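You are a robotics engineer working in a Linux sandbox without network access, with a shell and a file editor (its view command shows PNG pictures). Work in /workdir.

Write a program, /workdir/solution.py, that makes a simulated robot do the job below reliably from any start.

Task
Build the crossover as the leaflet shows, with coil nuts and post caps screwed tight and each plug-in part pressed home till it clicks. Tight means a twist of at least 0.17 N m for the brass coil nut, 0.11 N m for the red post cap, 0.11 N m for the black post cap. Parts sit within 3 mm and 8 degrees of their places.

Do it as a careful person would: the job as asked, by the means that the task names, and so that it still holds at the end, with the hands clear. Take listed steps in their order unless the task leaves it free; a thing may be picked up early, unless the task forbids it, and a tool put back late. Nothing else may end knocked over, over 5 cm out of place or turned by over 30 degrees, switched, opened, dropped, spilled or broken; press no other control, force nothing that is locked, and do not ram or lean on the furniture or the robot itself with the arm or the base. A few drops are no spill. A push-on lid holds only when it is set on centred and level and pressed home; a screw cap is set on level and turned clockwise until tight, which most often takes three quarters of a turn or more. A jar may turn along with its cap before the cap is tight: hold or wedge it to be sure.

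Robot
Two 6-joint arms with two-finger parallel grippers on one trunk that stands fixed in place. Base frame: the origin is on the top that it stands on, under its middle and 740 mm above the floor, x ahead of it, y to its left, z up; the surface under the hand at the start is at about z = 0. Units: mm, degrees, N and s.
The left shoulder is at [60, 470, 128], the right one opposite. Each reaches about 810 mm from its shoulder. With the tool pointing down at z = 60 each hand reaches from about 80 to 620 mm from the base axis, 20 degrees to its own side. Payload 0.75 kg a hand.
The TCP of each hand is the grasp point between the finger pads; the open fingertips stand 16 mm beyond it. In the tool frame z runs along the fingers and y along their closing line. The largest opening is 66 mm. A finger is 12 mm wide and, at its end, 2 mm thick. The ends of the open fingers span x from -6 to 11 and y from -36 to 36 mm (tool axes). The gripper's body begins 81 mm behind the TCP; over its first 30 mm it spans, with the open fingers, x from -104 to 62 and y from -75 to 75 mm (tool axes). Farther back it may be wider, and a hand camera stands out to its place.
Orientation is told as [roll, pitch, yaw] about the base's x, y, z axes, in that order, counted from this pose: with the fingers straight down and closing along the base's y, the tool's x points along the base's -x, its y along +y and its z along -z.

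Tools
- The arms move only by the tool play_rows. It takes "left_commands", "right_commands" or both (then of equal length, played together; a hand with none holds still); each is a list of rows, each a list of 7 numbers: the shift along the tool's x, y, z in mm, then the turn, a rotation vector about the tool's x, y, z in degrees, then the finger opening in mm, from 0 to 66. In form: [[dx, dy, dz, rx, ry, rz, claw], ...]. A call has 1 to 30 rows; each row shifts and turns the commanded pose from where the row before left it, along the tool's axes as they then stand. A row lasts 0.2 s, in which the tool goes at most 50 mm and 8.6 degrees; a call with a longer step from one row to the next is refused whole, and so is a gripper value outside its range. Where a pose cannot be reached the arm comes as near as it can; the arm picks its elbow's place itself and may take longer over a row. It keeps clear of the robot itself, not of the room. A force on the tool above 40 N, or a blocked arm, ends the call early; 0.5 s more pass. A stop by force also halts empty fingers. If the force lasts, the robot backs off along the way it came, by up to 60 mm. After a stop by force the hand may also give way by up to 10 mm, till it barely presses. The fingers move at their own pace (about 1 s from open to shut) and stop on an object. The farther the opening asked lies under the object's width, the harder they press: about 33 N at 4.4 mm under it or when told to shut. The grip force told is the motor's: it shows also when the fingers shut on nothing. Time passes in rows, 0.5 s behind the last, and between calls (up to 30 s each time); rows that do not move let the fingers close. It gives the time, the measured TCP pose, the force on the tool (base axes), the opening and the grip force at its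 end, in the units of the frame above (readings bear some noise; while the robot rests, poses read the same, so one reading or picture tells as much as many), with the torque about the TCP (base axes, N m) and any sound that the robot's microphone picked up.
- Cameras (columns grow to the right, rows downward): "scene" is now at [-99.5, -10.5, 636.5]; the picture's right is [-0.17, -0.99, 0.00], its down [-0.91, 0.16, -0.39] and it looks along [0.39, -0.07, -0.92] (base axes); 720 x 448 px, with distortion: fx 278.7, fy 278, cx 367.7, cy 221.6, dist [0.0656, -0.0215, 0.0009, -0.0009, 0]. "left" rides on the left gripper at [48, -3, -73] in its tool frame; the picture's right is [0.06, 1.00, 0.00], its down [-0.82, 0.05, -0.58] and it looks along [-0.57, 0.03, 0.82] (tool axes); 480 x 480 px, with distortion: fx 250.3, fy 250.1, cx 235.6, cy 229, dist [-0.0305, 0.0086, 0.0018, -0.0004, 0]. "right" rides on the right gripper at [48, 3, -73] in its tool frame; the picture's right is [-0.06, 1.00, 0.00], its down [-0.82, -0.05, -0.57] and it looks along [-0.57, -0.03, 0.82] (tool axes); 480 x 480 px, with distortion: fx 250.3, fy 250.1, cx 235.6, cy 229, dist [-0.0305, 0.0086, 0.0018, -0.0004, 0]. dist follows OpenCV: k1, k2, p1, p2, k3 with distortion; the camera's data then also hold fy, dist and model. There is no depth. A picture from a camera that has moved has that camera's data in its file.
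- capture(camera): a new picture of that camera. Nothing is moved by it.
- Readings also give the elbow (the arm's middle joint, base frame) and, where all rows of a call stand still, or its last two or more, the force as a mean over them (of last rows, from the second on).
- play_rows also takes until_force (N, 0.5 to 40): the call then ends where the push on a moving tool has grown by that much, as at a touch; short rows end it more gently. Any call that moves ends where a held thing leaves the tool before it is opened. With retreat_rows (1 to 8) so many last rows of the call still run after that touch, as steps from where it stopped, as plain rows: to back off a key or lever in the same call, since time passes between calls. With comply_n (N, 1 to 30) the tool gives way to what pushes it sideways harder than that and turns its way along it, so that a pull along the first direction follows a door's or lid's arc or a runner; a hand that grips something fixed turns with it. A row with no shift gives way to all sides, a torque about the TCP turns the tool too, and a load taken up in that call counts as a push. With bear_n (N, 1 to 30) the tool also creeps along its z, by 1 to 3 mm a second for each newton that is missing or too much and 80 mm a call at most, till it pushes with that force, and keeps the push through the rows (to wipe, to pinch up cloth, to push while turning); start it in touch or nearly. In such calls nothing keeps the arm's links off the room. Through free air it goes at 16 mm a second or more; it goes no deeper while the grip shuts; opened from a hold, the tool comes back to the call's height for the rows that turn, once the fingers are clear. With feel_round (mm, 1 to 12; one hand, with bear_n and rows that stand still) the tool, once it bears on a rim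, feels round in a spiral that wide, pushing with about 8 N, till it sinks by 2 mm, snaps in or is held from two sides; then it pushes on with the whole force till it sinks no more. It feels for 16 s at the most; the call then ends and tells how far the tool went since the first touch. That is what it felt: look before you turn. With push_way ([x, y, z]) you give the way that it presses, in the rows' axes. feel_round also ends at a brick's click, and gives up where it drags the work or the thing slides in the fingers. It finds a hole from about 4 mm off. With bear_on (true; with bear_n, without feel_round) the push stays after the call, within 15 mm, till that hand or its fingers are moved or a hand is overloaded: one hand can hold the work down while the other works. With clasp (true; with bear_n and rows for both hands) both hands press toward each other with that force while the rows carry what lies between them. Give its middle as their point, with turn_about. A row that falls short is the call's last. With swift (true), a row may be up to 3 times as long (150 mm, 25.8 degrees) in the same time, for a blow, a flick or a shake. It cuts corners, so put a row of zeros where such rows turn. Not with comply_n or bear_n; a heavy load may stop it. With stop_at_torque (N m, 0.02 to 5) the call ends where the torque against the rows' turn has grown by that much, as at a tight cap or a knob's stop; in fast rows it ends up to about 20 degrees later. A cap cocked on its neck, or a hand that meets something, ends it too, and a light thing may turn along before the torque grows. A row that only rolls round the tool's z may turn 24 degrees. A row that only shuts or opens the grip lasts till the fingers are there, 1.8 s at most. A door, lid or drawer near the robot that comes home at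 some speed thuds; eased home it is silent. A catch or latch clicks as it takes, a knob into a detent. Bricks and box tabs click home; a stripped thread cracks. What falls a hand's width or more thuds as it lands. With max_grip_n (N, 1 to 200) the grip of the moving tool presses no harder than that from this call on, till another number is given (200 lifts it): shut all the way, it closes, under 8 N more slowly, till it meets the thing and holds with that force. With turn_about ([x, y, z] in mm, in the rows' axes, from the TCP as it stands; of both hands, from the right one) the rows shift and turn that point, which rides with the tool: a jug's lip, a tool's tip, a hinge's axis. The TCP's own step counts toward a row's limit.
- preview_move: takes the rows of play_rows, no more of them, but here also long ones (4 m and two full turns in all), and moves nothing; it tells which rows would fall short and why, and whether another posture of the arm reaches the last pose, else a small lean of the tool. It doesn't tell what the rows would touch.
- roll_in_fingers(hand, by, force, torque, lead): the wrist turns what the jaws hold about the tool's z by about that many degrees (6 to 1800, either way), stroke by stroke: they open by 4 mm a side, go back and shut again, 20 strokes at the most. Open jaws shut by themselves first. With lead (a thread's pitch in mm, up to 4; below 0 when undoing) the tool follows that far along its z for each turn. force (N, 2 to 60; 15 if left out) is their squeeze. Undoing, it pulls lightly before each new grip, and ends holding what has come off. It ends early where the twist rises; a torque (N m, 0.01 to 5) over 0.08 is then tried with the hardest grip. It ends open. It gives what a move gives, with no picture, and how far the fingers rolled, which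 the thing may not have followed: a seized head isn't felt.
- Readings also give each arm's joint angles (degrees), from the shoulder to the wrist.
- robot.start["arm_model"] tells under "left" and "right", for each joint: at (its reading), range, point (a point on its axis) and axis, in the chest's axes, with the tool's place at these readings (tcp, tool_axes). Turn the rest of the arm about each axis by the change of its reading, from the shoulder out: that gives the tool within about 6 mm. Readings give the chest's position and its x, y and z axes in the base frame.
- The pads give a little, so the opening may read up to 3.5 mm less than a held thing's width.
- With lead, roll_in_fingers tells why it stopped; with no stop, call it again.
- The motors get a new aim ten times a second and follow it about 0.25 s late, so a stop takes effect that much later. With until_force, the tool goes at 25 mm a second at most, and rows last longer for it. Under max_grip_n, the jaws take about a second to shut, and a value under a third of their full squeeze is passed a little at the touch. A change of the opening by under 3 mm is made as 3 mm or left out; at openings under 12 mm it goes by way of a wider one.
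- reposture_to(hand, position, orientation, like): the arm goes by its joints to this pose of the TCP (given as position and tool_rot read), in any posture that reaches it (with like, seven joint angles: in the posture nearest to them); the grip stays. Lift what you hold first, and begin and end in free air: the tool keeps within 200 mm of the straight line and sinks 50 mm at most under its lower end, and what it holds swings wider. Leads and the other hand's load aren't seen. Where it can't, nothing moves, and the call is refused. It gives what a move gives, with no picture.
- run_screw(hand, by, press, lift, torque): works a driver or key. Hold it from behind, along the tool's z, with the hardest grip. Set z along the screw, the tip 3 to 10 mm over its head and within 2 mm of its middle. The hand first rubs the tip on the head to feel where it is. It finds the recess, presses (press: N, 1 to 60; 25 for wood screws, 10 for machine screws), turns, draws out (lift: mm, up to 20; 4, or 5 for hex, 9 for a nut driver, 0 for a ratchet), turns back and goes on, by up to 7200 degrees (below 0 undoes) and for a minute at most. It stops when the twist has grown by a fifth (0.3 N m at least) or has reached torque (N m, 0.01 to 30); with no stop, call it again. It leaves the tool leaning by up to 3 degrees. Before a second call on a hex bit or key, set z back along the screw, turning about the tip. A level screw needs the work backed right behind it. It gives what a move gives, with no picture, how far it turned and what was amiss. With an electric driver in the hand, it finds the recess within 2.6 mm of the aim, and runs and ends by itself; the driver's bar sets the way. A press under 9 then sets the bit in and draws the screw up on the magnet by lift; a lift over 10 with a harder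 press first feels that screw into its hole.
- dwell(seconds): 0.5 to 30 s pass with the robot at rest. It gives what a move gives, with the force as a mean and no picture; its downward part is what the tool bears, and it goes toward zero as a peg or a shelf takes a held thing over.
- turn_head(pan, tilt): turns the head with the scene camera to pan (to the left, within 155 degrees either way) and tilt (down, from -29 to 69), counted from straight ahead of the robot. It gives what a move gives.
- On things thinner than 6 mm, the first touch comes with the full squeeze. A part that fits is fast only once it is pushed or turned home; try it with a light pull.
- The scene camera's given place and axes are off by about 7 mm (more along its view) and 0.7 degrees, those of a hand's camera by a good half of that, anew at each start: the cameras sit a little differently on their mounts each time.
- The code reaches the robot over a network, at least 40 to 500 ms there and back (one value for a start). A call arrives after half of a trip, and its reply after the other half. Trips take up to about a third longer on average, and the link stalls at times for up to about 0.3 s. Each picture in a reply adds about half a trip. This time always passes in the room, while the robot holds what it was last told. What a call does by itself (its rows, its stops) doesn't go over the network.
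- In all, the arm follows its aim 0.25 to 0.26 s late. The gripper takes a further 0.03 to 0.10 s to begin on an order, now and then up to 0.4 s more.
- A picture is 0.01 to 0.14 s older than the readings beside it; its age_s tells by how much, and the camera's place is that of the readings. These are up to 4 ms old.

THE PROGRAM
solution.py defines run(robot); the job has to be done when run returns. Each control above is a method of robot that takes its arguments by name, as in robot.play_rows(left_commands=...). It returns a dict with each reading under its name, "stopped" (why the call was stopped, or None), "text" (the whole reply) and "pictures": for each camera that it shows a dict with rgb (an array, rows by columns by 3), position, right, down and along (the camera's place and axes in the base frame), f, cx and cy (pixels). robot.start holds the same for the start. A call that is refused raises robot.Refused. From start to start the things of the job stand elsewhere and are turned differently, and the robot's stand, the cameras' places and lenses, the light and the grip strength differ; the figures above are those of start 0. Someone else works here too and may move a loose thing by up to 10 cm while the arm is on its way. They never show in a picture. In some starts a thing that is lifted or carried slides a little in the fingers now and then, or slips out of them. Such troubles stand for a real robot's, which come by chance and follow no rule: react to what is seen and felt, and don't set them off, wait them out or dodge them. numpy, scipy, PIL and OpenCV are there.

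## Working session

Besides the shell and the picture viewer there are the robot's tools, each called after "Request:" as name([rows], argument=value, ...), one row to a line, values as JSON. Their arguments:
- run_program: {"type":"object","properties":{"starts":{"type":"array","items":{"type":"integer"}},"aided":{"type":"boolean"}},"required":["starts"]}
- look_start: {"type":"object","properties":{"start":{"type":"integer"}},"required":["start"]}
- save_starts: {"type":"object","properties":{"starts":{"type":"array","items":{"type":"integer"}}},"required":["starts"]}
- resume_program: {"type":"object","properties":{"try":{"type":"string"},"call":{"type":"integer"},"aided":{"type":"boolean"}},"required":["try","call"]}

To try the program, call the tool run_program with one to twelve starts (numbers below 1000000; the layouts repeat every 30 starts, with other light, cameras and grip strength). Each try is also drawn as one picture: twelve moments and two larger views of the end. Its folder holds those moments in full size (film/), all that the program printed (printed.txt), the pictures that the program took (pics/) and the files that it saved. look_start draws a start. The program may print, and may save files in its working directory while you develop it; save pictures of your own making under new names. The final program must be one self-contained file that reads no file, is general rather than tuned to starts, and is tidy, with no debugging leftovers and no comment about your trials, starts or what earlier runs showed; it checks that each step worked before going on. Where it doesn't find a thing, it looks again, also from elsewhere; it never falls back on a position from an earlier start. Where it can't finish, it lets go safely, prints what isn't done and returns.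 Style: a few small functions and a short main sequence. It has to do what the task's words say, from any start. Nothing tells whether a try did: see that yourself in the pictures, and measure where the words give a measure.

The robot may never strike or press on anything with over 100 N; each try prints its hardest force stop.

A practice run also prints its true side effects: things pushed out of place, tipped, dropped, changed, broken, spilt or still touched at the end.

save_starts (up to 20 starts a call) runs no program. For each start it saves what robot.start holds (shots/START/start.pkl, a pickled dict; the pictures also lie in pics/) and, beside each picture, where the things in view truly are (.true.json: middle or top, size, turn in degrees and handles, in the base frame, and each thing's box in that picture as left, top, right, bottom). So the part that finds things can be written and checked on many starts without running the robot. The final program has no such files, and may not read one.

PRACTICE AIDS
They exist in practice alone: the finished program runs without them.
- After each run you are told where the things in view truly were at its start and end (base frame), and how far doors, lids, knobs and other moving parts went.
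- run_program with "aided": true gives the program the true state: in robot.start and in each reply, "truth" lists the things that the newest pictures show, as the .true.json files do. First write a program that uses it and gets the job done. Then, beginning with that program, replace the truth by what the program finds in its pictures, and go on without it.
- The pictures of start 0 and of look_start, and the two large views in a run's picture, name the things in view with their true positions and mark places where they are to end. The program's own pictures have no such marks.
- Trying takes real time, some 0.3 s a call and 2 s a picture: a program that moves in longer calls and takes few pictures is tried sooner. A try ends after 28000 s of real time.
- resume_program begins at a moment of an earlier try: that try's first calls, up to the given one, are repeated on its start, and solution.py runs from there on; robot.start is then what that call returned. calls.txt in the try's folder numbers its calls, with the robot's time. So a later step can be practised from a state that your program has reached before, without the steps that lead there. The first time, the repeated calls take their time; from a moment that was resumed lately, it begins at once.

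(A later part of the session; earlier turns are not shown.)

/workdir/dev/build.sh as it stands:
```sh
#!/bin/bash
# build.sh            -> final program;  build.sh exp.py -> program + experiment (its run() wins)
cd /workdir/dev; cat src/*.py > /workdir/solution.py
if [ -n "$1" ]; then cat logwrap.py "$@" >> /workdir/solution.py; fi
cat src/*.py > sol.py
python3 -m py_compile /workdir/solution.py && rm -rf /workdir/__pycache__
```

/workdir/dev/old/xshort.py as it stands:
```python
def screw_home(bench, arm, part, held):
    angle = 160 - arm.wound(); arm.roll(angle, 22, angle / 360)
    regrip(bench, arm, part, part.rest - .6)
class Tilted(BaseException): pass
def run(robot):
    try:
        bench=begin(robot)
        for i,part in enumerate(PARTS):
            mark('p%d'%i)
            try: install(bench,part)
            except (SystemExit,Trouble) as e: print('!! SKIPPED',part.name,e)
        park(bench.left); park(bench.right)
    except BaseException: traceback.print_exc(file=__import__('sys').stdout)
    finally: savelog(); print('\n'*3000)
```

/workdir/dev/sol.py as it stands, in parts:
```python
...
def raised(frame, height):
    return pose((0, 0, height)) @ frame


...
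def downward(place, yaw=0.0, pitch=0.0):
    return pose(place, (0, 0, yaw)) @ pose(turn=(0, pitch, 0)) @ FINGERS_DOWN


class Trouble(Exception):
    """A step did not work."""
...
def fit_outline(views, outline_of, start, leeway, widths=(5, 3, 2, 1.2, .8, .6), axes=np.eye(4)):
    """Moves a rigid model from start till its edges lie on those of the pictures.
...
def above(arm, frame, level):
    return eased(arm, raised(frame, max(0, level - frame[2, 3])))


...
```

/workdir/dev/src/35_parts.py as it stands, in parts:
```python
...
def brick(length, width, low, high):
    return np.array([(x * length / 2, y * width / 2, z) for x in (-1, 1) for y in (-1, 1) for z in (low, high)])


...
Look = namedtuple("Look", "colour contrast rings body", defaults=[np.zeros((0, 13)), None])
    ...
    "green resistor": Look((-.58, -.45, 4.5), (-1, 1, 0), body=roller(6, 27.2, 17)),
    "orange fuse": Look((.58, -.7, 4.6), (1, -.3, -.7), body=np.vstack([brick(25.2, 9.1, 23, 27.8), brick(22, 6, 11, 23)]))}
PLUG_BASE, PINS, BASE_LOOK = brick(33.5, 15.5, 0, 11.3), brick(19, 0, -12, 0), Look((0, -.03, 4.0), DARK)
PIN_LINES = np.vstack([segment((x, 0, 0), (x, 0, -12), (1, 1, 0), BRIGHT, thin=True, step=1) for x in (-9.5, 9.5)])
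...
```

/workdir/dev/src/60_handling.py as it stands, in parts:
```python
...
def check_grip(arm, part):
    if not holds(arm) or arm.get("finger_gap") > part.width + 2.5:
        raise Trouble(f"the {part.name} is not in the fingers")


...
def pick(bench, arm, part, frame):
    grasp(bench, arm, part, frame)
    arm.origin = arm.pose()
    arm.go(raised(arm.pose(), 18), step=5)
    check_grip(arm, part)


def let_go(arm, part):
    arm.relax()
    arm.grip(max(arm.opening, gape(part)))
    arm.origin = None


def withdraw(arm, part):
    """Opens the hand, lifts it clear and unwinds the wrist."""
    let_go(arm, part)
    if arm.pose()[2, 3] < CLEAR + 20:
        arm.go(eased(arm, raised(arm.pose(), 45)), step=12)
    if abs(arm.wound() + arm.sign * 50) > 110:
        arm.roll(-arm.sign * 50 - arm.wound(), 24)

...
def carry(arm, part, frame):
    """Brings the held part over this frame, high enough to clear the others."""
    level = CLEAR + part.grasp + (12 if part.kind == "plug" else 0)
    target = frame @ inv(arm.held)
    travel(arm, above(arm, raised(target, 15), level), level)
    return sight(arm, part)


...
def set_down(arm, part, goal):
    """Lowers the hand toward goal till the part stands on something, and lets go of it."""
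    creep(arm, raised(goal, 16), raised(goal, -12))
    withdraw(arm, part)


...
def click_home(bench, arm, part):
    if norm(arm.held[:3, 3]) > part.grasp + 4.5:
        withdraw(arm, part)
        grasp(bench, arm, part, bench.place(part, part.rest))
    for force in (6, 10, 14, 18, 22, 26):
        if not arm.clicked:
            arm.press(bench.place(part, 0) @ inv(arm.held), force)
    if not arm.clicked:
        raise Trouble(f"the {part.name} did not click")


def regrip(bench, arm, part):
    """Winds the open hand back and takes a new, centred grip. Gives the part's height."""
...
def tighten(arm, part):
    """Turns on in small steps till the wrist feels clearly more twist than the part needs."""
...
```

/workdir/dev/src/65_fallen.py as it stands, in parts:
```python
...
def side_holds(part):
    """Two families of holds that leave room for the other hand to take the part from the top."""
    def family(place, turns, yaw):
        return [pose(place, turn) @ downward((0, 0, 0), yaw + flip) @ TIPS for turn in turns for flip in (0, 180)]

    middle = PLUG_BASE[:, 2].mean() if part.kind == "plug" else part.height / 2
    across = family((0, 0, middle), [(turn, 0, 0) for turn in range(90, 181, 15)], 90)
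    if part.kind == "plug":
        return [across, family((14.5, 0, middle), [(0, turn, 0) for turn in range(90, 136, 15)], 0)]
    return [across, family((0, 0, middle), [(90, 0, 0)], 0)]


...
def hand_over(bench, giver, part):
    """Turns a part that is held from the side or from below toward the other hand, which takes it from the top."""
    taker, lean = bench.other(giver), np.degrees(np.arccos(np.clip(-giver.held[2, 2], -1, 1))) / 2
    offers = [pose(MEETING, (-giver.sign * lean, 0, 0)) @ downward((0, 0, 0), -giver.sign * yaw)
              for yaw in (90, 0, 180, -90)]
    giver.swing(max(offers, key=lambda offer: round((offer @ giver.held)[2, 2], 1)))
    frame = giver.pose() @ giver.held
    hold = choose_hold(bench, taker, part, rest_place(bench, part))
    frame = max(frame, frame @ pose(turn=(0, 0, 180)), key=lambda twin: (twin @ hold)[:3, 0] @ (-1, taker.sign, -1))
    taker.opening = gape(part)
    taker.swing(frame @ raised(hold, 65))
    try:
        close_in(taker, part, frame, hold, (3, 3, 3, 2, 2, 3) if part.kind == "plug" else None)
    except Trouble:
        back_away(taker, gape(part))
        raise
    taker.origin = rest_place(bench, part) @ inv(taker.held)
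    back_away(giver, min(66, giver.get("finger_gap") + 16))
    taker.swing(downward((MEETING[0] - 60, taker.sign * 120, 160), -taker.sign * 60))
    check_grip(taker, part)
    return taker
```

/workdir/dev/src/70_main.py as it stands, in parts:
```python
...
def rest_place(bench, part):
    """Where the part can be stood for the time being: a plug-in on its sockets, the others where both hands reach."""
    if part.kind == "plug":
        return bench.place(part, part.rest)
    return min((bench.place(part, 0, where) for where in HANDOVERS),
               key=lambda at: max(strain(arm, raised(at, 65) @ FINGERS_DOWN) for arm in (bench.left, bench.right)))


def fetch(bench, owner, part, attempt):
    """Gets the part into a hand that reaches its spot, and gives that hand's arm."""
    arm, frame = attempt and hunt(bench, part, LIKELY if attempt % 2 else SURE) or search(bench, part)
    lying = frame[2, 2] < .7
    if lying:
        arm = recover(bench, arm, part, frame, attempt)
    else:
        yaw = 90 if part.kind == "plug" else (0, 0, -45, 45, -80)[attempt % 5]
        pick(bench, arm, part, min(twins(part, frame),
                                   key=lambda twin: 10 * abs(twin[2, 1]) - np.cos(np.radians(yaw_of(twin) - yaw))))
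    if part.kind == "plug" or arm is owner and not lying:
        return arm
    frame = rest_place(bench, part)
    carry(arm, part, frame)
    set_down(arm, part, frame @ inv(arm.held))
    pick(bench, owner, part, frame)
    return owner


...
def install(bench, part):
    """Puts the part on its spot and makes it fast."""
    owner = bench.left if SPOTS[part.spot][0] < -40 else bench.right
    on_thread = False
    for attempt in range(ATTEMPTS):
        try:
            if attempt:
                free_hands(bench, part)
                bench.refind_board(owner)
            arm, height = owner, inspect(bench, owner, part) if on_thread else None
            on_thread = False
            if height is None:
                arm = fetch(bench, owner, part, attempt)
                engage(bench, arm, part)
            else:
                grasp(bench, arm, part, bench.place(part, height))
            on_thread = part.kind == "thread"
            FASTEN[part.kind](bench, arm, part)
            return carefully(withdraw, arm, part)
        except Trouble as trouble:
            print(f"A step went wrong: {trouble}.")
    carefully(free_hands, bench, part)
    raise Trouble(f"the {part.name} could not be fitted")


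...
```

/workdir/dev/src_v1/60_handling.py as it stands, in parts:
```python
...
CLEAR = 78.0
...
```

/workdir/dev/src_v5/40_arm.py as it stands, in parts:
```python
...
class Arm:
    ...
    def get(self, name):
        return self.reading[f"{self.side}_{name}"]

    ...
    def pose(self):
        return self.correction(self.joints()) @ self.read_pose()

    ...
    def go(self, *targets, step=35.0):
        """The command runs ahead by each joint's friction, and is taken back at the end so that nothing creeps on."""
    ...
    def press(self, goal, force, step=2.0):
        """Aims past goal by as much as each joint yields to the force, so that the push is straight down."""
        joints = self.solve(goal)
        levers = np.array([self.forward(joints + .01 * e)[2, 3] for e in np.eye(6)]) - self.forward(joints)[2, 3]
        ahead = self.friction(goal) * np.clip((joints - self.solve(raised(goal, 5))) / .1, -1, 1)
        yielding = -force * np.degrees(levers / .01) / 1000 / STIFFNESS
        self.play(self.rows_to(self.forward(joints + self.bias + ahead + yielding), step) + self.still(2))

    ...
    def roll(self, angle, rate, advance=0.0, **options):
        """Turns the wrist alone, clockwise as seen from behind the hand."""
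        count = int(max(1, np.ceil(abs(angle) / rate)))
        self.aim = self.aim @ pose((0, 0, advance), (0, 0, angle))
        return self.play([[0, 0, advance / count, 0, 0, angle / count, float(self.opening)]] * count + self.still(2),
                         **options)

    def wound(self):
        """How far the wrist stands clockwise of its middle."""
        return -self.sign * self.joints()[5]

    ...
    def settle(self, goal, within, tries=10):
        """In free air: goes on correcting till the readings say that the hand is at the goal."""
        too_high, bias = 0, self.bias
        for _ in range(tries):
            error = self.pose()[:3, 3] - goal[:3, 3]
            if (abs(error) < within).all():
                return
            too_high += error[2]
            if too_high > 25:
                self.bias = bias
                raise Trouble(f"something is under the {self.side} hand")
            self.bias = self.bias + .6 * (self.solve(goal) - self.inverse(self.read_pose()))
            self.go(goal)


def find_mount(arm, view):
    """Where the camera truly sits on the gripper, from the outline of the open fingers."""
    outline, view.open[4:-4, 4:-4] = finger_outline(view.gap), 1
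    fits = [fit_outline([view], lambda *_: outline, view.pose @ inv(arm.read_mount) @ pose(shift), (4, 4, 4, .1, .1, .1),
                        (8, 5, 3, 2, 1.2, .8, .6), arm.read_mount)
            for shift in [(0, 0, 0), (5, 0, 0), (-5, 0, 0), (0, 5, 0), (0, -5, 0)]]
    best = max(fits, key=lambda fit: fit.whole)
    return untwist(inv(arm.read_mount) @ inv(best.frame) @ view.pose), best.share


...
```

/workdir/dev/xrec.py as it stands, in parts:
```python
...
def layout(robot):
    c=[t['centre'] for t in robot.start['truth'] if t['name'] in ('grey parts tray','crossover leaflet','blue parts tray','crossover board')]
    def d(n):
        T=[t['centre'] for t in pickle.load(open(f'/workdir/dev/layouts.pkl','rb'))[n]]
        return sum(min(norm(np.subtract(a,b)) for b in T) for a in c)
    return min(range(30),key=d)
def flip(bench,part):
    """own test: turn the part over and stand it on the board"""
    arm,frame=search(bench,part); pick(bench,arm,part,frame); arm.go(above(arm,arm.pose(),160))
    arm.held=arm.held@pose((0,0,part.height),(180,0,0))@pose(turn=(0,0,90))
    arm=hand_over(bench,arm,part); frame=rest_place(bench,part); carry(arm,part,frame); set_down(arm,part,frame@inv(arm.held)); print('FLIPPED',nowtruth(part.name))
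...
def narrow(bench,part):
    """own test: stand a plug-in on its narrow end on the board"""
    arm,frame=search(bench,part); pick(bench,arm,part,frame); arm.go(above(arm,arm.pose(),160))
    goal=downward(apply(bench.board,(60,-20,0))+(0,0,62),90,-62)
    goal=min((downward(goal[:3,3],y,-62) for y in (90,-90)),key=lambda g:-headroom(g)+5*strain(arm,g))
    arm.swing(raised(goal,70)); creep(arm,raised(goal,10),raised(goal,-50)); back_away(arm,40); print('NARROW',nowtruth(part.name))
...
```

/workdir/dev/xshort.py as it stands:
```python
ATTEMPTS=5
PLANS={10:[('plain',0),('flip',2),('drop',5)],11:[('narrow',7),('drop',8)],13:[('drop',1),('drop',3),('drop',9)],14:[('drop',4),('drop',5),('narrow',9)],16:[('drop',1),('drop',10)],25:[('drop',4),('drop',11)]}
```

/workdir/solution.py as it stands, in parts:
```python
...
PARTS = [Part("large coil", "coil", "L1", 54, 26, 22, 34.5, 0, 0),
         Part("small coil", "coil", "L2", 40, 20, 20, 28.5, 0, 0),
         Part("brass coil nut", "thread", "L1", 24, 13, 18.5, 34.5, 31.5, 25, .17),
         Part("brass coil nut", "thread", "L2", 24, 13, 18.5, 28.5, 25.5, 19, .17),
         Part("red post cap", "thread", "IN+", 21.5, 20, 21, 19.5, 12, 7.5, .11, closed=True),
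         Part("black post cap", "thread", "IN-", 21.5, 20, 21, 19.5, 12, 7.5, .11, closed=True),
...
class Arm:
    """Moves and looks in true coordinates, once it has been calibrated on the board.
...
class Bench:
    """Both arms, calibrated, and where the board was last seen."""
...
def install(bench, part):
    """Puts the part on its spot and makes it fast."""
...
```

```bash
cd /workdir; sed -n '/^\[563\]/,/^\[600\]/p' runs/036_start145/printed.txt | cut -c1-220 | head -50; echo; sed -n '/^FLIPPED/,/went wrong/p' runs/036_start130/printed.txt | cut -c1-170 | head -70; sed -n '/^\[122\]/,/went wrong/p' runs/036_start145/printed.txt | cut -c1-220
```

```text
[563]     hand_over r orange fuse/F1 -> l
[565]          sight whole 0.60 slide [-1.8  0.  -0.7  0.   3.9  0. ] held err [ 0.   0.4 -0.1] yaw -1 tilt 3 gap 14.8
          board 0.81 0.23 moved [-1.88 -0.49  0.59  0.25] vs truth [ 0.25 -0.08]
[567]          sight whole 0.57 slide [-2.3  0.  -1.1  0.   4.2  0. ] held err [ 0.4  0.7 -0.5] yaw -0 tilt 4 gap 14.8
[578]        press 3 off [-0.2   0.75 -0.17] F [1.2, 2.1, 7.3]
[578]      slip_in l -> True
[578]     engage l orange fuse/F1 -> None
[579]        press 6 off [-0.3   0.49  2.18] F [0.8, 0.2, 12.9]
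[580]        press 10 off [-0.38  0.6   1.18] F [1.6, -2.5, 15.7]
[581]        press 14 off [-0.5   0.48  0.87] F [0.7, -0.2, 23.4]
[582]        press 18 off [-0.61  0.47  0.87] F [0.9, -1.5, 23.5]
[583]        press 22 off [-0.62  0.46  0.78] F [0.7, -1.0, 29.7]
[584]      ** click_home ['stopped in row 6 (left hand): the force on the tool passed its limit at 43 N (the readings are from after the stop); the commanded pose is now the measured one']
A step went wrong: stopped in row 6 (left hand): the force on the tool passed its limit at 43 N (the readings are from after the stop); the commanded pose is now the measured one.
[596]       creep l -> 17.8
[599]      set_down l orange fuse/F1 -> None
[604]     free_hands orange fuse/F1 -> None
        merit [0.51 0.51]        candidate [324.2  240.06   8.  ] off truth [127.72 316.59 -34.  ] tilt 0 centre err [135.83 317.93 -22.54] tilt 117
        merit [0.54 0.56]        candidate [344.2  334.06  32.  ] off truth [147.72 410.59 -10.  ] tilt 0 centre err [157.68 407.04 -18.23] tilt 50
        merit [0.55 0.55]        candidate [336.2  346.06  32.  ] off truth [139.72 422.59 -10.  ] tilt 0 centre err [147.08 414.36 -24.07] tilt 10
        merit [0.51 0.53]        candidate [314.2  326.06   8.  ] off truth [117.72 402.59 -34.  ] tilt 0 centre err [122.36 410.24  -2.5 ] tilt 143
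        merit [0.54 0.54]        candidate [316.2  316.06  32.  ] off truth [119.72 392.59 -10.  ] tilt 0 centre err [124.7  404.63  -3.43] tilt 143
        merit [0.76 0.76]        candidate [196.2  -77.94  56.  ] off truth [-0.28 -1.41 14.  ] tilt 0 centre err [ 0.59  0.02 -0.67] tilt 0
[687]     hunt orange fuse/F1 -> r [197.1 -76.5  33.8  -0.   -0.  -91.6]
[689]          refit whole 0.76 err [ 0.3  0.9 -0.3] yaw -1 tilt 0
[692]          refit whole 0.78 err [-0.1 -0.1 -0.4] yaw -1 tilt 0
[697]          refit whole 0.81 err [-0.1 -0.1 -0.5] yaw -1 tilt 0
[698]      grasp r orange fuse/F1 -> None [   0.2    0.    19.4   -0.  -180.    -0. ]
[701]          sight whole 0.65 slide [ 0.5  0.  -0.1  0.  -2.   0. ] held err [ 0.6 -0.4 -1.4] yaw -1 tilt 1 gap 14.8
[703]          sight whole 0.63 slide [ 0.4  0.  -0.1  0.  -0.8  0. ] held err [-0.1 -1.  -0.9] yaw -0 tilt 1 gap 14.8
[713]        press 3 off [ 0.07 -0.21 -0.48] F [1.6, 1.9, 7.7]
[713]      slip_in r -> True
[713]     engage r orange fuse/F1 -> None
[714]        press 6 off [0.05 0.08 3.02] F [-0.1, 0.3, 14.7]
[715]      ** click_home ['heard: snap']
[715]        press 10 off [ 0.28 -0.31 -1.3 ] F [1.0, 5.0, 20.0]
[718]    install orange fuse/F1 -> None














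FLIPPED [{'name': 'brass coil nut', 'centre': [271.0, 50.0, 29.0], 'size': [25.0, 24.0, 13.0], 'yaw': 180.0, 'tilt': 180, 'foot_top_z': [22.0, 35.0]}, {'name': 'brass coi
MARK L1thread 90 t=179
[90]     search brass coil nut/L1 -> l [275.7  50.8  22.7  -0.   -0.1  -0. ]
[93]          refit whole 0.81 err [-0.8  0.1  0.7] tilt 180
[96]          refit whole 0.79 err [-0.7  0.3  0.8] tilt 180
[103]          refit whole 0.78 err [-0.8  0.4  0.7] tilt 180
[104]      grasp l brass coil nut/L1 -> None [   0.3    0.    19.    -0.  -179.9   -0. ]
[107]          sight whole 0.48 slide [-1.2  0.   0.4  0.   2.9  0. ] held err [-0.7 -0.1  0.4] tilt 180 gap 22.8
[109]          sight whole 0.52 slide [-2.  0.  2.  0.  2.  0.] held err [-0.6 -0.1  0.8] tilt 180 gap 22.8
[116]        press 3 off [-1.06  1.   -4.06] F [0.1, -1.0, 1.1]
[116]      slip_in l -> True
[116]     engage l brass coil nut/L1 -> None
[117]        roll 213 to 159 p [-0.42  0.8  26.5 ] Mz 0.02 gap 22.8 32.5
[121]          height_on_spot whole 0.66 err [-0.1 -0.1 -1.1] tilt 180
[121]       height_on_spot l brass coil nut/L1 -> 24.2
[127]        roll 319 to 160 p [-0.34 -0.28 26.02] Mz 0.04 gap 23.0 32.4
[131]          height_on_spot whole 0.67 err [ 0.3  0.3 -0.7] tilt 180
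[131]       height_on_spot l brass coil nut/L1 -> 24.5
[134]        roll 320 to 160 p [ 0.16 -0.03 25.71] Mz 0.04 gap 23.5 32.2
[138]          height_on_spot whole 0.71 err [-0.1 -0.2 -1.2] tilt 180
[138]       height_on_spot l brass coil nut/L1 -> 24.1
[140]        roll 320 to 160 p [ 0.08  0.01 27.03] Mz 0.03 gap 23.6 31.9
[144]          height_on_spot whole 0.74 err [-0.3  0.2 -1.4] tilt 180
[144]       height_on_spot l brass coil nut/L1 -> 23.9
[149]        roll 320 to 160 p [-0.06  0.23 24.76] Mz 0.01 gap 23.8 31.8
[153]          height_on_spot whole 0.68 err [ 0.2  0.  -1.1] tilt 180
[153]       height_on_spot l brass coil nut/L1 -> 24.2
[155]        roll 320 to 160 p [-0.11  0.15 25.14] Mz 0.01 gap 23.8 31.9
[159]          height_on_spot whole 0.72 err [ 0.5 -0.1 -1.1] tilt 180
[159]       height_on_spot l brass coil nut/L1 -> 24.4
[161]        roll 320 to 160 p [-0.16 -0.27 26.7 ] Mz 0.01 gap 23.6 32.2
[165]          height_on_spot whole 0.71 err [ 0.2  0.  -1.3] tilt 180
[165]       height_on_spot l brass coil nut/L1 -> 23.9
[169]        roll 320 to 160 p [ 0.29  0.1  25.64] Mz 0.0 gap 23.3 32.3
[173]          height_on_spot whole 0.70 err [-0.1  0.2 -1.5] tilt 180
[173]       height_on_spot l brass coil nut/L1 -> 23.6
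[176]        roll 320 to 160 p [ 0.2  -0.03 24.86] Mz 0.01 gap 23.0 32.2
[180]          height_on_spot whole 0.71 err [-0.1  0.  -1.3] tilt 180
[180]       height_on_spot l brass coil nut/L1 -> 24.2
[182]        roll 320 to 160 p [ 0.34  0.16 26.44] Mz -0.01 gap 22.8 32.2
[186]          height_on_spot whole 0.70 err [-0.4  0.5 -1. ] tilt 180
[186]       height_on_spot l brass coil nut/L1 -> 24.4
[190]        roll 320 to 160 p [ 0.07  0.   26.14] Mz 0.03 gap 23.1 31.6
[194]          height_on_spot whole 0.73 err [ 0.4  0.  -1.2] tilt 180
[194]       height_on_spot l brass coil nut/L1 -> 24.3
[197]        roll 319 to 160 p [-0.15 -0.13 25.6 ] Mz 0.01 gap 23.6 31.6
[201]          height_on_spot whole 0.70 err [-0.6  0.3 -1.1] tilt 180
[201]       height_on_spot l brass coil nut/L1 -> 24.4
[203]        roll 320 to 160 p [ 0.52 -0.22 26.96] Mz 0.01 gap 23.8 32.2
[207]          height_on_spot whole 0.69 err [ 0.3  0.6 -1.1] tilt 180
[207]       height_on_spot l brass coil nut/L1 -> 24.1
[212]        roll 319 to 160 p [-0.07  0.09 26.02] Mz 0.02 gap 23.8 32.0
[216]          height_on_spot whole 0.70 err [ 0.5  0.4 -0.9] tilt 180
[216]       height_on_spot l brass coil nut/L1 -> 24.4
A step went wrong: the brass coil nut on L1 does not get tight.
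[122]     pick_fallen l red post cap/IN+ -> True
[138]      ** close_in ['stopped in row 5 (right hand): the arm was blocked (hand on the other arm); the commanded pose is now the measured one']
A step went wrong: stopped in row 5 (right hand): the arm was blocked (hand on the other arm); the commanded pose is now the measured one.
```

```bash
cd /workdir/dev; cat m1.py | head -30; python3 m1.py 036_start145 120 142 | cut -c1-230; ls ../runs/036_start145/ ../runs/036_start145/film; grep -h "press" ../runs/031_start*/printed.txt | grep -B0 -E "press (6|10|14|18|22|26) " | awk '{print $3}' | sort -n | uniq -c
```

```text
import pickle,sys,numpy as np
from sol import *
np.set_printoptions(precision=1,suppress=True,linewidth=200)
run,a,b=sys.argv[1],int(sys.argv[2]),int(sys.argv[3])
L=pickle.load(open(f'/workdir/runs/{run}/log.pkl','rb'))
for e in L:
    if not a<=e.get('n',-1)<=b: continue
    if e['kind']=='play_rows':
        k=[x for x in e['args'] if x.endswith('commands')][0]; s=k.split('_')[0]; r=e['reply']; rows=np.array(e['args'][k])
        print(e['n'],e['stage'],s,len(rows),'sum',rows[:,:6].sum(0),'op',rows[-1,6],'pos',np.array(r[s+'_position']),'rot',np.array(r[s+'_tool_rot']),'F',r[s+'_contact_force'],'gap',r[s+'_finger_gap'],r[s+'_grip_force'],'t',r['clock'],r.get('heard') or '')
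    elif e['kind']=='view':
        print(e['n'],'view',e['tag'],[(t['centre'],t['yaw'],t.get('tilt')) for t in e['truth'] or [] if e['part'] and t['name']==e['part'][0]])
120 pick_fallen left 1 sum [-1.1 -1.4 -4.2  0.5 -0.3 -0. ] op 0.0 pos [186.8 213.4  27.6] rot [-1.5 -7.4 -6.7] F [0.1, -0.5, 0.3] gap 19.2 32.7 t 212.7 
121 pick_fallen left 8 sum [ -2.2   0.3 -17.8  -0.3   0.   -0. ] op 0.0 pos [186.6 214.2  44.7] rot [-1.3 -7.3 -6.6] F [0.4, -0.8, -1.1] gap 19.2 33.1 t 215.0 
122 pick_fallen left 8 sum [ -14.7   -3.2 -111.4   -0.3   -0.    -0.1] op 0.0 pos [186.1 215.6 156.7] rot [-1.1 -7.6 -6.4] F [-0.2, -0.7, -0.4] gap 19.2 33.2 t 217.3 
123 hand_over left 12 sum [-159.2 -203.    34.7   45.     1.9   -9. ] op 0.0 pos [326.9   4.3 195.9] rot [-45.9  -0.2   3. ] F [-2.5, 2.0, -0.3] gap 19.2 33.1 t 220.4 
124 hand_over right 15 sum [-56.1 247.1  14.  -44.    1.7  -0.4] op 40.5 pos [325.8 -58.1 241. ] rot [43.2  2.4 -1.8] F [-2.7, -3.0, -2.2] gap 41.0 0.0 t 224.1 
125 hand_over/close_in right 8 sum [-3.   1.1 45.2 -0.6  0.  -0.1] op 40.5 pos [335.7 -28.6 205.4] rot [43.3  2.3 -2.1] F [-0.2, -6.2, 0.2] gap 40.4 0.0 t 226.3 
126 hand_over/close_in right 5 sum [ 4.7  1.8 -0.6 -0.3  0.2 -0.1] op 40.5 pos [334.7 -29.  204.7] rot [43.7  2.3 -2.5] F [1.4, -6.9, 0.5] gap 40.6 0.0 t 228.0 
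127 hand_over/close_in right 5 sum [ 4.2  2.3 -0.9 -0.1  0.4 -0.3] op 40.5 pos [333.6 -29.5 205.5] rot [43.7  2.3 -2.3] F [3.3, -6.4, -0.4] gap 40.0 0.1 t 229.8 
128 hand_over/close_in right 5 sum [ 3.5  2.2 -0.3 -0.1  0.3 -0.2] op 40.5 pos [332.7 -29.1 206.6] rot [43.7  2.2 -2.1] F [4.3, -8.5, -0.1] gap 40.0 0.1 t 231.4 
129 hand_over/close_in right 5 sum [ 3.   1.6  0.  -0.1  0.2 -0.1] op 40.5 pos [331.4 -28.8 207.2] rot [43.5  2.3 -2.3] F [3.5, -11.5, 0.7] gap 39.8 0.1 t 233.1 
130 hand_over/close_in right 4 sum [ 2.1  1.3  0.3 -0.2  0.3 -0.2] op 40.5 pos [330.7 -28.2 207.7] rot [43.7  2.2 -1.9] F [5.7, -10.2, 0.6] gap 39.6 0.0 t 234.6 
131 hand_over/close_in right 4 sum [ 1.6  0.9  0.3 -0.1  0.2  0. ] op 40.5 pos [329.8 -28.1 207.9] rot [43.8  2.4 -1.8] F [5.8, -12.2, -0.3] gap 39.6 0.1 t 236.1 
132 hand_over/close_in right 6 sum [-0.5  0.4 21.8 -0.   0.   0. ] op 40.5 pos [337.  -19.8 201.7] rot [44.2  1.9 -2.7] F [3.0, -23.8, 1.2] gap 38.8 0.1 t 238.1 
133 hand_over/close_in right 5 sum [ 5.5 -0.5  7.2  0.3  0.6 -0.2] op 40.5 pos [339.  -17.8 198.4] rot [44.3  1.7 -3.1] F [5.4, -25.9, 4.0] gap 38.8 0.1 t 239.8 
134 hand_over/close_in right 5 sum [ 6.8 -0.2  4.9  0.3  0.9 -0.3] op 40.5 pos [338.7 -17.3 196.8] rot [44.   1.9 -2.9] F [5.4, -29.0, 5.3] gap 39.0 0.2 t 241.5 
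135 hand_over/close_in right 5 sum [ 6.6  0.3  4.   0.2  0.7 -0.3] op 40.5 pos [338.7 -17.1 194.9] rot [44.   2.  -2.9] F [6.6, -29.1, 5.3] gap 38.8 0.1 t 243.2 
136 hand_over/close_in right 5 sum [ 6.7  0.9  3.1  0.2  0.6 -0.4] op 40.5 pos [338.4 -17.2 194.4] rot [44.   2.3 -3.1] F [8.4, -27.5, 7.1] gap 39.0 0.0 t 244.9 
137 hand_over/close_in right 5 sum [ 6.5  1.2  3.1  0.2  0.6 -0.6] op 40.5 pos [338.3 -17.2 194. ] rot [43.9  2.3 -3.1] F [9.0, -29.4, 7.5] gap 39.0 0.0 t 246.6 
138 hand_over/close_in right 5 sum [ 6.4  1.4  2.9  0.1  0.6 -0.6] op 40.5 pos [338.5 -16.8 193.2] rot [43.8  2.2 -3. ] F [0.5, -0.8, 1.3] gap 40.8 0.0 t 248.3 
139 hand_over right 1 sum [ 0. -0.  0. -0. -0.  0.] op 40.5 pos [338.6 -16.9 193.2] rot [43.8  2.2 -3. ] F [0.0, -0.7, -0.4] gap 40.8 0.1 t 249.2 
140 hand_over right 1 sum [0. 0. 0. 0. 0. 0.] op 40.5 pos [338.6 -16.9 193.2] rot [43.8  2.2 -3. ] F [-0.5, 0.3, 0.0] gap 40.8 0.0 t 250.1 
141 hand_over right 11 sum [ -0.   -0.7 -79.9   0.   -0.    0.1] op 40.5 pos [337.4 -72.2 248.5] rot [44.   2.6 -3.3] F [1.3, 1.4, -0.2] gap 41.0 0.0 t 253.0 
142 hand_over right 14 sum [  61.2 -238.5  -12.7   44.7   -1.2   -0.5] op 40.5 pos [ 266.4 -290.   167.2] rot [-0.1  0.5 -2.8] F [2.4, 1.7, 0.2] gap 41.0 0.1 t 256.5 
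../runs/036_start145/:
calls.txt
film
film.png
log.pkl
pics
printed.txt
solution.py

../runs/036_start145/film:
00_0s.png
01_39s.png
02_91s.png
03_134s.png
04_224s.png
05_312s.png
06_487s.png
07_673s.png
08_838s.png
09_982s.png
10_1210s.png
11_1397s.png
     35 
     36 6
     27 10
      3 14
```

View /workdir/runs/036_start145/film/04_224s.png

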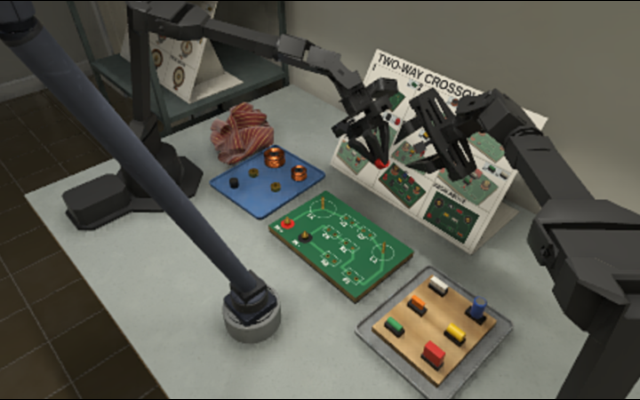

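```bash
cd /workdir/dev; python3 m1.py 036_start145 234 252 | cut -c1-200; sed -n '/^\[122\]/,/^\[255\]/p' ../runs/036_start145/printed.txt | cut -c1-200 | grep -v "^$"
```

```text
234 pick_fallen left 8 sum [ -0.6   0.6 -17.9  -0.    0.   -0. ] op 0.0 pos [184.9 212.8  43.1] rot [  1.5  -1.8 -95.6] F [-0.9, -0.7, -0.4] gap 20.8 33.1 t 426.5 
235 pick_fallen left 8 sum [  -4.9    3.6 -113.    -0.3   -0.2   -0.3] op 0.0 pos [185.  213.5 155.1] rot [  1.7  -1.8 -95.3] F [0.7, -1.3, 0.2] gap 20.8 33.0 t 428.8 
236 hand_over left 16 sum [-201.8  157.5   36.1   -3.4  -44.5   -6.1] op 0.0 pos [326.1   7.6 195.2] rot [  0.2 -45.9 -86.7] F [-2.2, 3.1, 0.1] gap 20.8 33.2 t 432.7 
237 hand_over right 15 sum [-57.2 250.5  22.5 -44.6   1.2  -0.6] op 40.5 pos [328.1 -54.3 231.8] rot [43.6  2.5 -1.8] F [-2.6, -4.0, -0.2] gap 41.0 0.0 t 436.4 
238 hand_over/close_in right 8 sum [-2.7  5.8 43.6 -0.6 -0.  -0.2] op 40.5 pos [332.1 -16.  197.9] rot [44.   2.6 -1.6] F [-1.0, -0.3, -1.8] gap 41.0 0.1 t 438.7 
239 hand_over/close_in right 5 sum [ 1.1  0.6 -4.4 -0.1 -0.1 -0.1] op 40.5 pos [331.6 -17.1 203.6] rot [44.3  2.4 -1.9] F [1.9, 1.3, 1.9] gap 41.0 0.0 t 440.4 
240 hand_over/close_in right 5 sum [ 0.7 -1.3 -1.5  0.1  0.1 -0.1] op 40.5 pos [330.1 -20.5 203.1] rot [44.2  2.2 -1.6] F [-1.4, -1.3, -1.2] gap 41.0 0.1 t 442.1 
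241 hand_over/close_in right 6 sum [-0.4  0.7 21.8 -0.   0.  -0. ] op 40.5 pos [331.7  -6.  184.6] rot [43.7  2.5 -1.7] F [-1.5, -1.3, -1.3] gap 41.0 0.1 t 443.9 
242 hand_over/close_in right 4 sum [ 1.1  1.9 -1.3 -0.3 -0.  -0.1] op 40.5 pos [331.3  -4.2 187.5] rot [44.3  2.4 -1.5] F [0.1, 0.2, 0.5] gap 41.0 0.1 t 445.4 
243 hand_over/close_in right 4 sum [ 0.6  0.1 -0.6  0.  -0.1  0. ] op 40.5 pos [330.8  -4.5 187. ] rot [44.   2.3 -1.6] F [0.6, 0.7, -0.5] gap 41.0 0.1 t 446.9 
244 hand_over/close_in right 4 sum [ 0.3  0.4 -0.7 -0.1 -0.   0. ] op 40.5 pos [330.1  -4.2 191.6] rot [44.7  2.2 -1.5] F [1.1, 0.3, -0.5] gap 41.0 0.3 t 448.4 
245 hand_over/close_in right 4 sum [-0.1 -1.7  1.   0.3 -0.   0.1] op 40.5 pos [330.8  -5.6 189.2] rot [44.   2.3 -1.8] F [-0.2, 0.0, -0.9] gap 41.0 0.1 t 449.9 
246 hand_over/close_in right 4 sum [ 0.4 -0.   0.6 -0.1  0.1 -0. ] op 40.5 pos [330.6  -4.6 188.5] rot [44.4  2.3 -1.7] F [0.6, 0.4, -1.3] gap 41.2 0.6 t 451.4 
247 hand_over/close_in right 1 sum [0. 0. 0. 0. 0. 0.] op 0.0 pos [330.5  -5.7 187.9] rot [44.   2.4 -1.9] F [-0.8, -1.9, 0.1] gap 20.0 33.3 t 452.7 
248 hand_over left 1 sum [ 0. -0. -0. -0. -0.  0.] op 0.0 pos [328.4   6.1 195.8] rot [  0.4 -46.1 -86.7] F [-1.2, 1.4, 0.8] gap 20.8 32.4 t 453.6 
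249 hand_over left 1 sum [0. 0. 0. 0. 0. 0.] op 36.8 pos [328.7   6.5 195.6] rot [  0.7 -46.  -87. ] F [-1.3, 2.3, -0.5] gap 36.8 0.0 t 454.6 
250 hand_over left 11 sum [ -3.4   7.  -79.2  -0.3  -0.1   0.1] op 36.8 pos [330.5  60.8 246.6] rot [  0.7 -46.1 -87. ] F [0.4, 0.1, -0.2] gap 36.8 0.2 t 457.5 
251 hand_over left 19 sum [205.2 117.4 -30.3 -28.7  26.7 -88.3] op 36.8 pos [265.3 298.7 164.5] rot [-2.2 -2.8  2.1] F [3.0, -2.2, -0.4] gap 36.8 0.1 t 462.1 
252 hand_over right 16 sum [104.3 -85.4 -12.1  40.6  22.3 -57.2] op 0.0 pos [ 276.1 -113.3  151. ] rot [-0.2  1.6 56.7] F [-0.1, 0.5, 0.1] gap 20.0 33.3 t 465.9 
[122]     pick_fallen l red post cap/IN+ -> True
[138]      ** close_in ['stopped in row 5 (right hand): the arm was blocked (hand on the other arm); the commanded pose is now the measured one']
A step went wrong: stopped in row 5 (right hand): the arm was blocked (hand on the other arm); the commanded pose is now the measured one.
[154]       creep l -> 11.8
[157]      set_down l red post cap/IN+ -> None
[162]     free_hands red post cap/IN+ -> None
      !! MOVED red post cap [192.0, 220.0, 15.0] -> [191.0, 224.0, 15.0] yaw -10.0 -9.0 tilt 90 []
        merit [0.67 0.67]        candidate [199.76 213.51  20.  ] off truth [ 1.29 -0.96  5.  ] tilt 90 centre err [0.69 0.44 1.53] tilt 90
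[212]     hunt red post cap/IN+ -> l [200.6 224.8  16.6  90.3  -5.8  -6.7]
[231]      creep l -> -1.9
[235]     pick_fallen l red post cap/IN+ -> True
[252]     hand_over l red post cap/IN+ -> r
[254]          sight whole 0.58 slide [ 0.6  0.  -0.9  0.   2.8  0. ] held err [ 0.2  1.2 -0.8] tilt 4 gap 20.0
[264]      creep r -> 10.4
[267]     set_down r red post cap/IN+ -> None
[270]          refit whole 0.63 err [0.1 0.7 0.6] tilt 0
[274]          refit whole 0.67 err [-0.4  0.7  0.7] tilt 0
[276]          refit whole 0.68 err [-0.7  0.7  0.8] tilt 0
[277]      grasp l red post cap/IN+ -> None [  0.6   0.   20.3   0.  180.    0. ]
[280]          sight whole 0.60 slide [ 0.   0.  -1.6  0.   3.5  0. ] held err [0.1 0.2 0.6] tilt 0 gap 19.8
[282]          sight whole 0.57 slide [-0.5  0.  -0.9  0.   4.   0. ] held err [-0.6  1.1  0.7] tilt 0 gap 19.8
[286]        press 3 off [-0.63  0.27 -1.54] F [0.0, -1.2, 8.7]
[286]      slip_in l -> True
[286]     engage l red post cap/IN+ -> None
[287]        roll 233 to 160 p [-0.6  -0.58  9.32] Mz 0.06 gap 19.8 33.6
[291]          height_on_spot whole 0.65 err [-0.2  0.8 -0.6] tilt 0
[291]       height_on_spot l red post cap/IN+ -> 9.8
[293]        roll 319 to 159 p [0.23 0.5  9.12] Mz 0.04 gap 20.0 33.1
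[297]          height_on_spot whole 0.59 err [-0.2  0.4 -0.4] tilt 0
[297]       height_on_spot l red post cap/IN+ -> 9.1
[301]        roll 320 to 160 p [-1.09  0.15  8.8 ] Mz 0.07 gap 20.4 32.6
[305]          height_on_spot whole 0.68 err [ 0.3 -0.4  0.2] tilt 0
[305]       height_on_spot l red post cap/IN+ -> 8.4
[307]      ** screw_home ['stopped in row 19 (left hand): the torque grew by the amount asked; the commanded pose is now the measured one']
[307]        roll 200 to 40 p [-0.08  0.83  8.59] Mz -0.15 gap 20.8 32.8
[308]        roll 0 to 40 p [-0.08  0.83  8.59] Mz 0.16 gap 20.8 33.0
[309]        roll 2 to 42 p [-0.17  0.81  8.6 ] Mz 0.16 gap 20.8 33.0
[310]        roll 2 to 44 p [-0.18  0.71  8.6 ] Mz 0.25 gap 20.8 33.1
[311]        roll 2 to 47 p [-0.18  0.71  8.6 ] Mz 0.22 gap 20.8 32.9
[312]        roll 3 to 49 p [-0.18  0.71  8.6 ] Mz 0.24 gap 20.8 32.9
[313]        roll 2 to 51 p [-0.17  0.6   8.5 ] Mz 0.32 gap 20.8 33.3
[313]      tighten l red post cap/IN+ -> True
[316]    install red post cap/IN+ -> None
TEST drop orange fuse
MARK F1plug 316 t=582
[319]          search whole 0.84 err [ 0.2 -0.1  0.2] yaw -0 tilt 0
[319]     search orange fuse/F1 -> r [ 226.7 -204.6   19.     0.     0.    89.7]
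[321]          refit whole 0.80 err [ 0.2 -0.4  0.1] yaw 0 tilt 0
[323]          refit whole 0.83 err [ 0.2 -0.5  0.2] yaw 0 tilt 0
[326]          refit whole 0.80 err [-0.2 -0.1 -0.1] yaw 0 tilt 0
[327]      grasp r orange fuse/F1 -> None [ -0.3   0.   19.8   0.  179.9   0. ]
   dropping at row 6 of 13
A step went wrong: the orange fuse is not in the fingers.
[333]     free_hands orange fuse/F1 -> None
      !! MOVED orange fuse [219.0, -195.0, 27.0] -> [148.0, -122.0, 10.0] yaw -90.0 -148.0 tilt 65 []
        merit [0.76 0.76]        candidate [ 159.69 -143.1     8.  ] off truth [  4.22 -11.57  -2.  ] tilt 65 centre err [0.43 0.03 0.19] tilt 62
[383]     hunt orange fuse/F1 -> r [ 152.6 -125.8    6.6   60.8   14.3   30.1]
[400]      creep r -> 4.5
[403]     pick_fallen r orange fuse/F1 -> False
[422]      creep r -> 4.5
[425]     pick_fallen r orange fuse/F1 -> False
[445]      creep r -> -1.5
[449]     pick_fallen r orange fuse/F1 -> True
[463]      creep r -> 14.9
[467]     lay_aside r orange fuse/F1 -> None
A step went wrong: there was no room to take the orange fuse where it lay.
[471]     free_hands orange fuse/F1 -> None
      !! MOVED orange fuse [148.0, -122.0, 10.0] -> [188.0, -67.0, 30.0] yaw -148.0 -135.0 tilt 90 []
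        merit [0.8 0.8]        candidate [202.19 -86.5   32.  ] off truth [ 6.72 -9.97  2.  ] tilt 90 centre err [ 0.14 -0.84  0.83] tilt 91
[521]     hunt orange fuse/F1 -> r [190.3 -72.1  31.   85.1  37.2  34.2]
[540]      creep r -> -2.6
[544]     pick_fallen r orange fuse/F1 -> True
      !! MOVED orange fuse [188.0, -67.0, 30.0] -> [331.0, 20.0, 194.0] yaw -135.0 1.0 tilt 43 ['hand_over', 'close_in', 'refit']
[548]          refit whole 0.75 err [ 1.4 -7.  -1.1] yaw -167 tilt 43
[553]          refit whole 0.72 err [ 1.5 -7.4 -1.2] yaw 165 tilt 43
[557]          refit whole 0.73 err [-0.9 -5.2  1.4] yaw -168 tilt 43
[563]     hand_over r orange fuse/F1 -> l
[565]          sight whole 0.60 slide [-1.8  0.  -0.7  0.   3.9  0. ] held err [ 0.   0.4 -0.1] yaw -1 tilt 3 gap 14.8
          board 0.81 0.23 moved [-1.88 -0.49  0.59  0.25] vs truth [ 0.25 -0.08]
[567]          sight whole 0.57 slide [-2.3  0.  -1.1  0.   4.2  0. ] held err [ 0.4  0.7 -0.5] yaw -0 tilt 4 gap 14.8
[578]        press 3 off [-0.2   0.75 -0.17] F [1.2, 2.1, 7.3]
[578]      slip_in l -> True
[578]     engage l orange fuse/F1 -> None
[579]        press 6 off [-0.3   0.49  2.18] F [0.8, 0.2, 12.9]
[580]        press 10 off [-0.38  0.6   1.18] F [1.6, -2.5, 15.7]
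[581]        press 14 off [-0.5   0.48  0.87] F [0.7, -0.2, 23.4]
[582]        press 18 off [-0.61  0.47  0.87] F [0.9, -1.5, 23.5]
[583]        press 22 off [-0.62  0.46  0.78] F [0.7, -1.0, 29.7]
[584]      ** click_home ['stopped in row 6 (left hand): the force on the tool passed its limit at 43 N (the readings are from after the stop); the commanded pose is now the measured one']
A step went wrong: stopped in row 6 (left hand): the force on the tool passed its limit at 43 N (the readings are from after the stop); the commanded pose is now the measured one.
[596]       creep l -> 17.8
[599]      set_down l orange fuse/F1 -> None
[604]     free_hands orange fuse/F1 -> None
        merit [0.51 0.51]        candidate [324.2  240.06   8.  ] off truth [127.72 316.59 -34.  ] tilt 0 centre err [135.83 317.93 -22.54] tilt 117
        merit [0.54 0.56]        candidate [344.2  334.06  32.  ] off truth [147.72 410.59 -10.  ] tilt 0 centre err [157.68 407.04 -18.23] tilt 50
        merit [0.55 0.55]        candidate [336.2  346.06  32.  ] off truth [139.72 422.59 -10.  ] tilt 0 centre err [147.08 414.36 -24.07] tilt 10
        merit [0.51 0.53]        candidate [314.2  326.06   8.  ] off truth [117.72 402.59 -34.  ] tilt 0 centre err [122.36 410.24  -2.5 ] tilt 143
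        merit [0.54 0.54]        candidate [316.2  316.06  32.  ] off truth [119.72 392.59 -10.  ] tilt 0 centre err [124.7  404.63  -3.43] tilt 143
        merit [0.76 0.76]        candidate [196.2  -77.94  56.  ] off truth [-0.28 -1.41 14.  ] tilt 0 centre err [ 0.59  0.02 -0.67] tilt 0
[687]     hunt orange fuse/F1 -> r [197.1 -76.5  33.8  -0.   -0.  -91.6]
[689]          refit whole 0.76 err [ 0.3  0.9 -0.3] yaw -1 tilt 0
[692]          refit whole 0.78 err [-0.1 -0.1 -0.4] yaw -1 tilt 0
[697]          refit whole 0.81 err [-0.1 -0.1 -0.5] yaw -1 tilt 0
[698]      grasp r orange fuse/F1 -> None [   0.2    0.    19.4   -0.  -180.    -0. ]
[701]          sight whole 0.65 slide [ 0.5  0.  -0.1  0.  -2.   0. ] held err [ 0.6 -0.4 -1.4] yaw -1 tilt 1 gap 14.8
[703]          sight whole 0.63 slide [ 0.4  0.  -0.1  0.  -0.8  0. ] held err [-0.1 -1.  -0.9] yaw -0 tilt 1 gap 14.8
[713]        press 3 off [ 0.07 -0.21 -0.48] F [1.6, 1.9, 7.7]
[713]      slip_in r -> True
[713]     engage r orange fuse/F1 -> None
[714]        press 6 off [0.05 0.08 3.02] F [-0.1, 0.3, 14.7]
[715]      ** click_home ['heard: snap']
[715]        press 10 off [ 0.28 -0.31 -1.3 ] F [1.0, 5.0, 20.0]
[718]    install orange fuse/F1 -> None
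```

```bash
cd /workdir/dev; cp -r src src_v6; python3 - <<'EOF'
import re
def sub(f,a,b):
    p='src/'+f; s=open(p).read(); assert s.count(a)==1,(f,a,s.count(a)); open(p,'w').write(s.replace(a,b))
sub('65_fallen.py','''return [across, family((0, 0, middle), [(90, 0, 0)], 0)]''','''return [across, family((0, 0, middle), [(0, 90, 0)], 90)]''')
sub('40_arm.py','''        too_high, bias = 0, self.bias''','''        short, bias = 0, self.bias''')
sub('40_arm.py','''            too_high += error[2]
            if too_high > 25:
                self.bias = bias
                raise Trouble(f"something is under the {self.side} hand")''','''            short -= error @ goal[:3, 2]
            if short > 25:
                self.bias = bias
                raise Trouble(f"something is in the way of the {self.side} hand")''')
sub('60_handling.py','''        if not arm.clicked:
            arm.press(bench''','''        if not arm.clicked and arm.get("contact_force")[2] < 29:
            arm.press(bench''')
sub('60_handling.py','''    arm.origin = None
    aslant = abs(arm.held[0, 3]) > 2.5 or abs(arm.held[0, 2]) > .06
    height = regrip(bench, arm, part) if aslant else part.rest
    for _ in range(14):
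        angle, nearly_home = 160 - arm.wound(), height - part.seat < 2.2
        if arm.roll(angle, 12 if nearly_home else 22, angle / 360, stop_at_torque=.1):
            if nearly_home and tighten(arm, part):
                return
        height = regrip(bench, arm, part)
''','''    """A nut that sinks right down and then spins idly is upside down."""
    aslant = abs(arm.held[0, 3]) > 2.5 or abs(arm.held[0, 2]) > .06
    height, idle = regrip(bench, arm, part) if aslant else part.rest, 0
    for _ in range(14):
        angle, nearly_home = 160 - arm.wound(), height - part.seat < 2.2
        resists = arm.roll(angle, 12 if nearly_home else 22, angle / 360, stop_at_torque=.1)
        if resists and nearly_home and tighten(arm, part):
            return
        height, idle = regrip(bench, arm, part), idle + (nearly_home and not resists)
        if idle > 6 and not part.closed:
            turn_over(bench, arm, part)
            break
''')
sub('65_fallen.py','''    check_grip(taker, part)
    return taker
''','''    check_grip(taker, part)
    return taker


def turn_over(bench, arm, part):
    """Lifts the gripped part off its stud and stands it on the board the other way up."""
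    arm.held = inv(downward((0, 0, part.grasp + 1), 90)) @ pose((0, 0, part.height), (180, 0, 0))
    arm.origin = rest_place(bench, part) @ downward((0, 0, part.grasp))
    arm.go(raised(arm.pose(), 18), step=5)
    arm.go(above(arm, arm.pose(), CLEAR + 80))
    stand_aside(bench, hand_over(bench, arm, part), part)
''')
sub('70_main.py','''def fetch(bench, owner, part, attempt):''','''def stand_aside(bench, arm, part):
    frame = rest_place(bench, part)
    carry(arm, part, frame)
    set_down(arm, part, frame @ inv(arm.held))
    return frame


def fetch(bench, owner, part, attempt):''')
sub('70_main.py','''    frame = rest_place(bench, part)
    carry(arm, part, frame)
    set_down(arm, part, frame @ inv(arm.held))
    pick(bench, owner, part, frame)
''','''    pick(bench, owner, part, stand_aside(bench, arm, part))
''')
s=open('src/70_main.py').read().replace('on_thread','on_spot'); open('src/70_main.py','w').write(s)
sub('70_main.py','''            on_spot = part.kind == "thread"
''','''            arm.origin, on_spot = None, part.kind == "thread" or height is None
''')
sub('70_main.py','''    """Puts the part on its spot and makes it fast."""''','''    """Puts the part on its spot and makes it fast. After a trouble it goes on from where the part then is."""''')
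sub('35_parts.py','''    "orange fuse": Look((.58, -.7, 4.6), (1, -.3, -.7), body=np.vstack([brick(25.2, 9.1, 23, 27.8), brick(22, 6, 11, 23)]))}''','''    "orange fuse": Look((.58, -.7, 4.6), (1, -.3, -.7),
                        body=np.vstack([brick(25.2, 9.1, 23, 27.8), brick(22, 6, 11, 23)]))}''')
sub('40_arm.py','''    fits = [fit_outline([view], lambda *_: outline, view.pose @ inv(arm.read_mount) @ pose(shift), (4, 4, 4, .1, .1, .1),
                        (8, 5, 3, 2, 1.2, .8, .6), arm.read_mount)''','''    fits = [fit_outline([view], lambda *_: outline, view.pose @ inv(arm.read_mount) @ pose(shift),
                        (4, 4, 4, .1, .1, .1), (8, 5, 3, 2, 1.2, .8, .6), arm.read_mount)''')
EOF
./build.sh; python3 lint.py; grep -n "def install" -A32 src/70_main.py
```

```text
unused {'run'}
long [] 1311 lines
57:def install(bench, part):
58-    """Puts the part on its spot and makes it fast. After a trouble it goes on from where the part then is."""
59-    owner = bench.left if SPOTS[part.spot][0] < -40 else bench.right
60-    on_spot = False
61-    for attempt in range(ATTEMPTS):
62-        try:
63-            if attempt:
64-                free_hands(bench, part)
65-                bench.refind_board(owner)
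66-            arm, height = owner, inspect(bench, owner, part) if on_spot else None
67-            on_spot = False
68-            if height is None:
69-                arm = fetch(bench, owner, part, attempt)
70-                engage(bench, arm, part)
71-            else:
72-                grasp(bench, arm, part, bench.place(part, height))
73-            arm.origin, on_spot = None, part.kind == "thread" or height is None
74-            FASTEN[part.kind](bench, arm, part)
75-            return carefully(withdraw, arm, part)
76-        except Trouble as trouble:
77-            print(f"A step went wrong: {trouble}.")
78-    carefully(free_hands, bench, part)
79-    raise Trouble(f"the {part.name} could not be fitted")
80-
81-
82-def carefully(step, *arguments):
83-    """For steps that the job can do without."""
84-    try:
85-        step(*arguments)
86-    except Trouble as trouble:
87-        print(f"A step went wrong: {trouble}.")
88-
89-
```

```bash
cd /workdir/dev; cat > xmix.py <<'EOF'
_full=_run0
NOCLICK=[0]
_click=click_home
def click_home(bench,arm,part):
    if NOCLICK[0]: NOCLICK[0]-=1; raise Trouble('(test) no click')
    return _click(bench,arm,part)
def _run(robot):
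    if layout(robot) not in PLANS: return _full(robot)
    globals()['ATTEMPTS']=5
    left,right=Arm(robot,'left'),Arm(robot,'right'); bench=Bench(left,right); random.seed(int(abs(left.get('position')[0]*10)))
    for what,i in PLANS[layout(robot)]:
        print('TEST',what,PARTS[i].name)
        try:
            if what=='flip': flip(bench,PARTS[i]); SKIP[0]=1
            if what=='narrow': narrow(bench,PARTS[i]); SKIP[0]=1
            if what=='drop': ARMED[0]=1
            if what=='noclick': NOCLICK[0]=1
            if what=='noclick2': NOCLICK[0]=2
            install(bench,PARTS[i])
        except Trouble as t: print('TROUBLE',t)
ATTEMPTS=10
PLANS={10:[('plain',0),('flip',2),('plain',1),('plain',3)],25:[('drop',4),('noclick',6),('noclick2',9)],14:[('plain',1),('flip',3),('noclick2',7),('noclick',11)]}
EOF
echo "_run0=_run" > xkeep.py; ./build.sh xkeep.py xrec.py xshort.py xmix.py; grep -n "_run0\|^def _run\|^def run" ../solution.py
```

```text
1299:def run(robot):
1437:def run(robot):
1441:_run0=_run
1473:def _run(robot):
1488:def _run(robot):
1500:_full=_run0
1506:def _run(robot):
```

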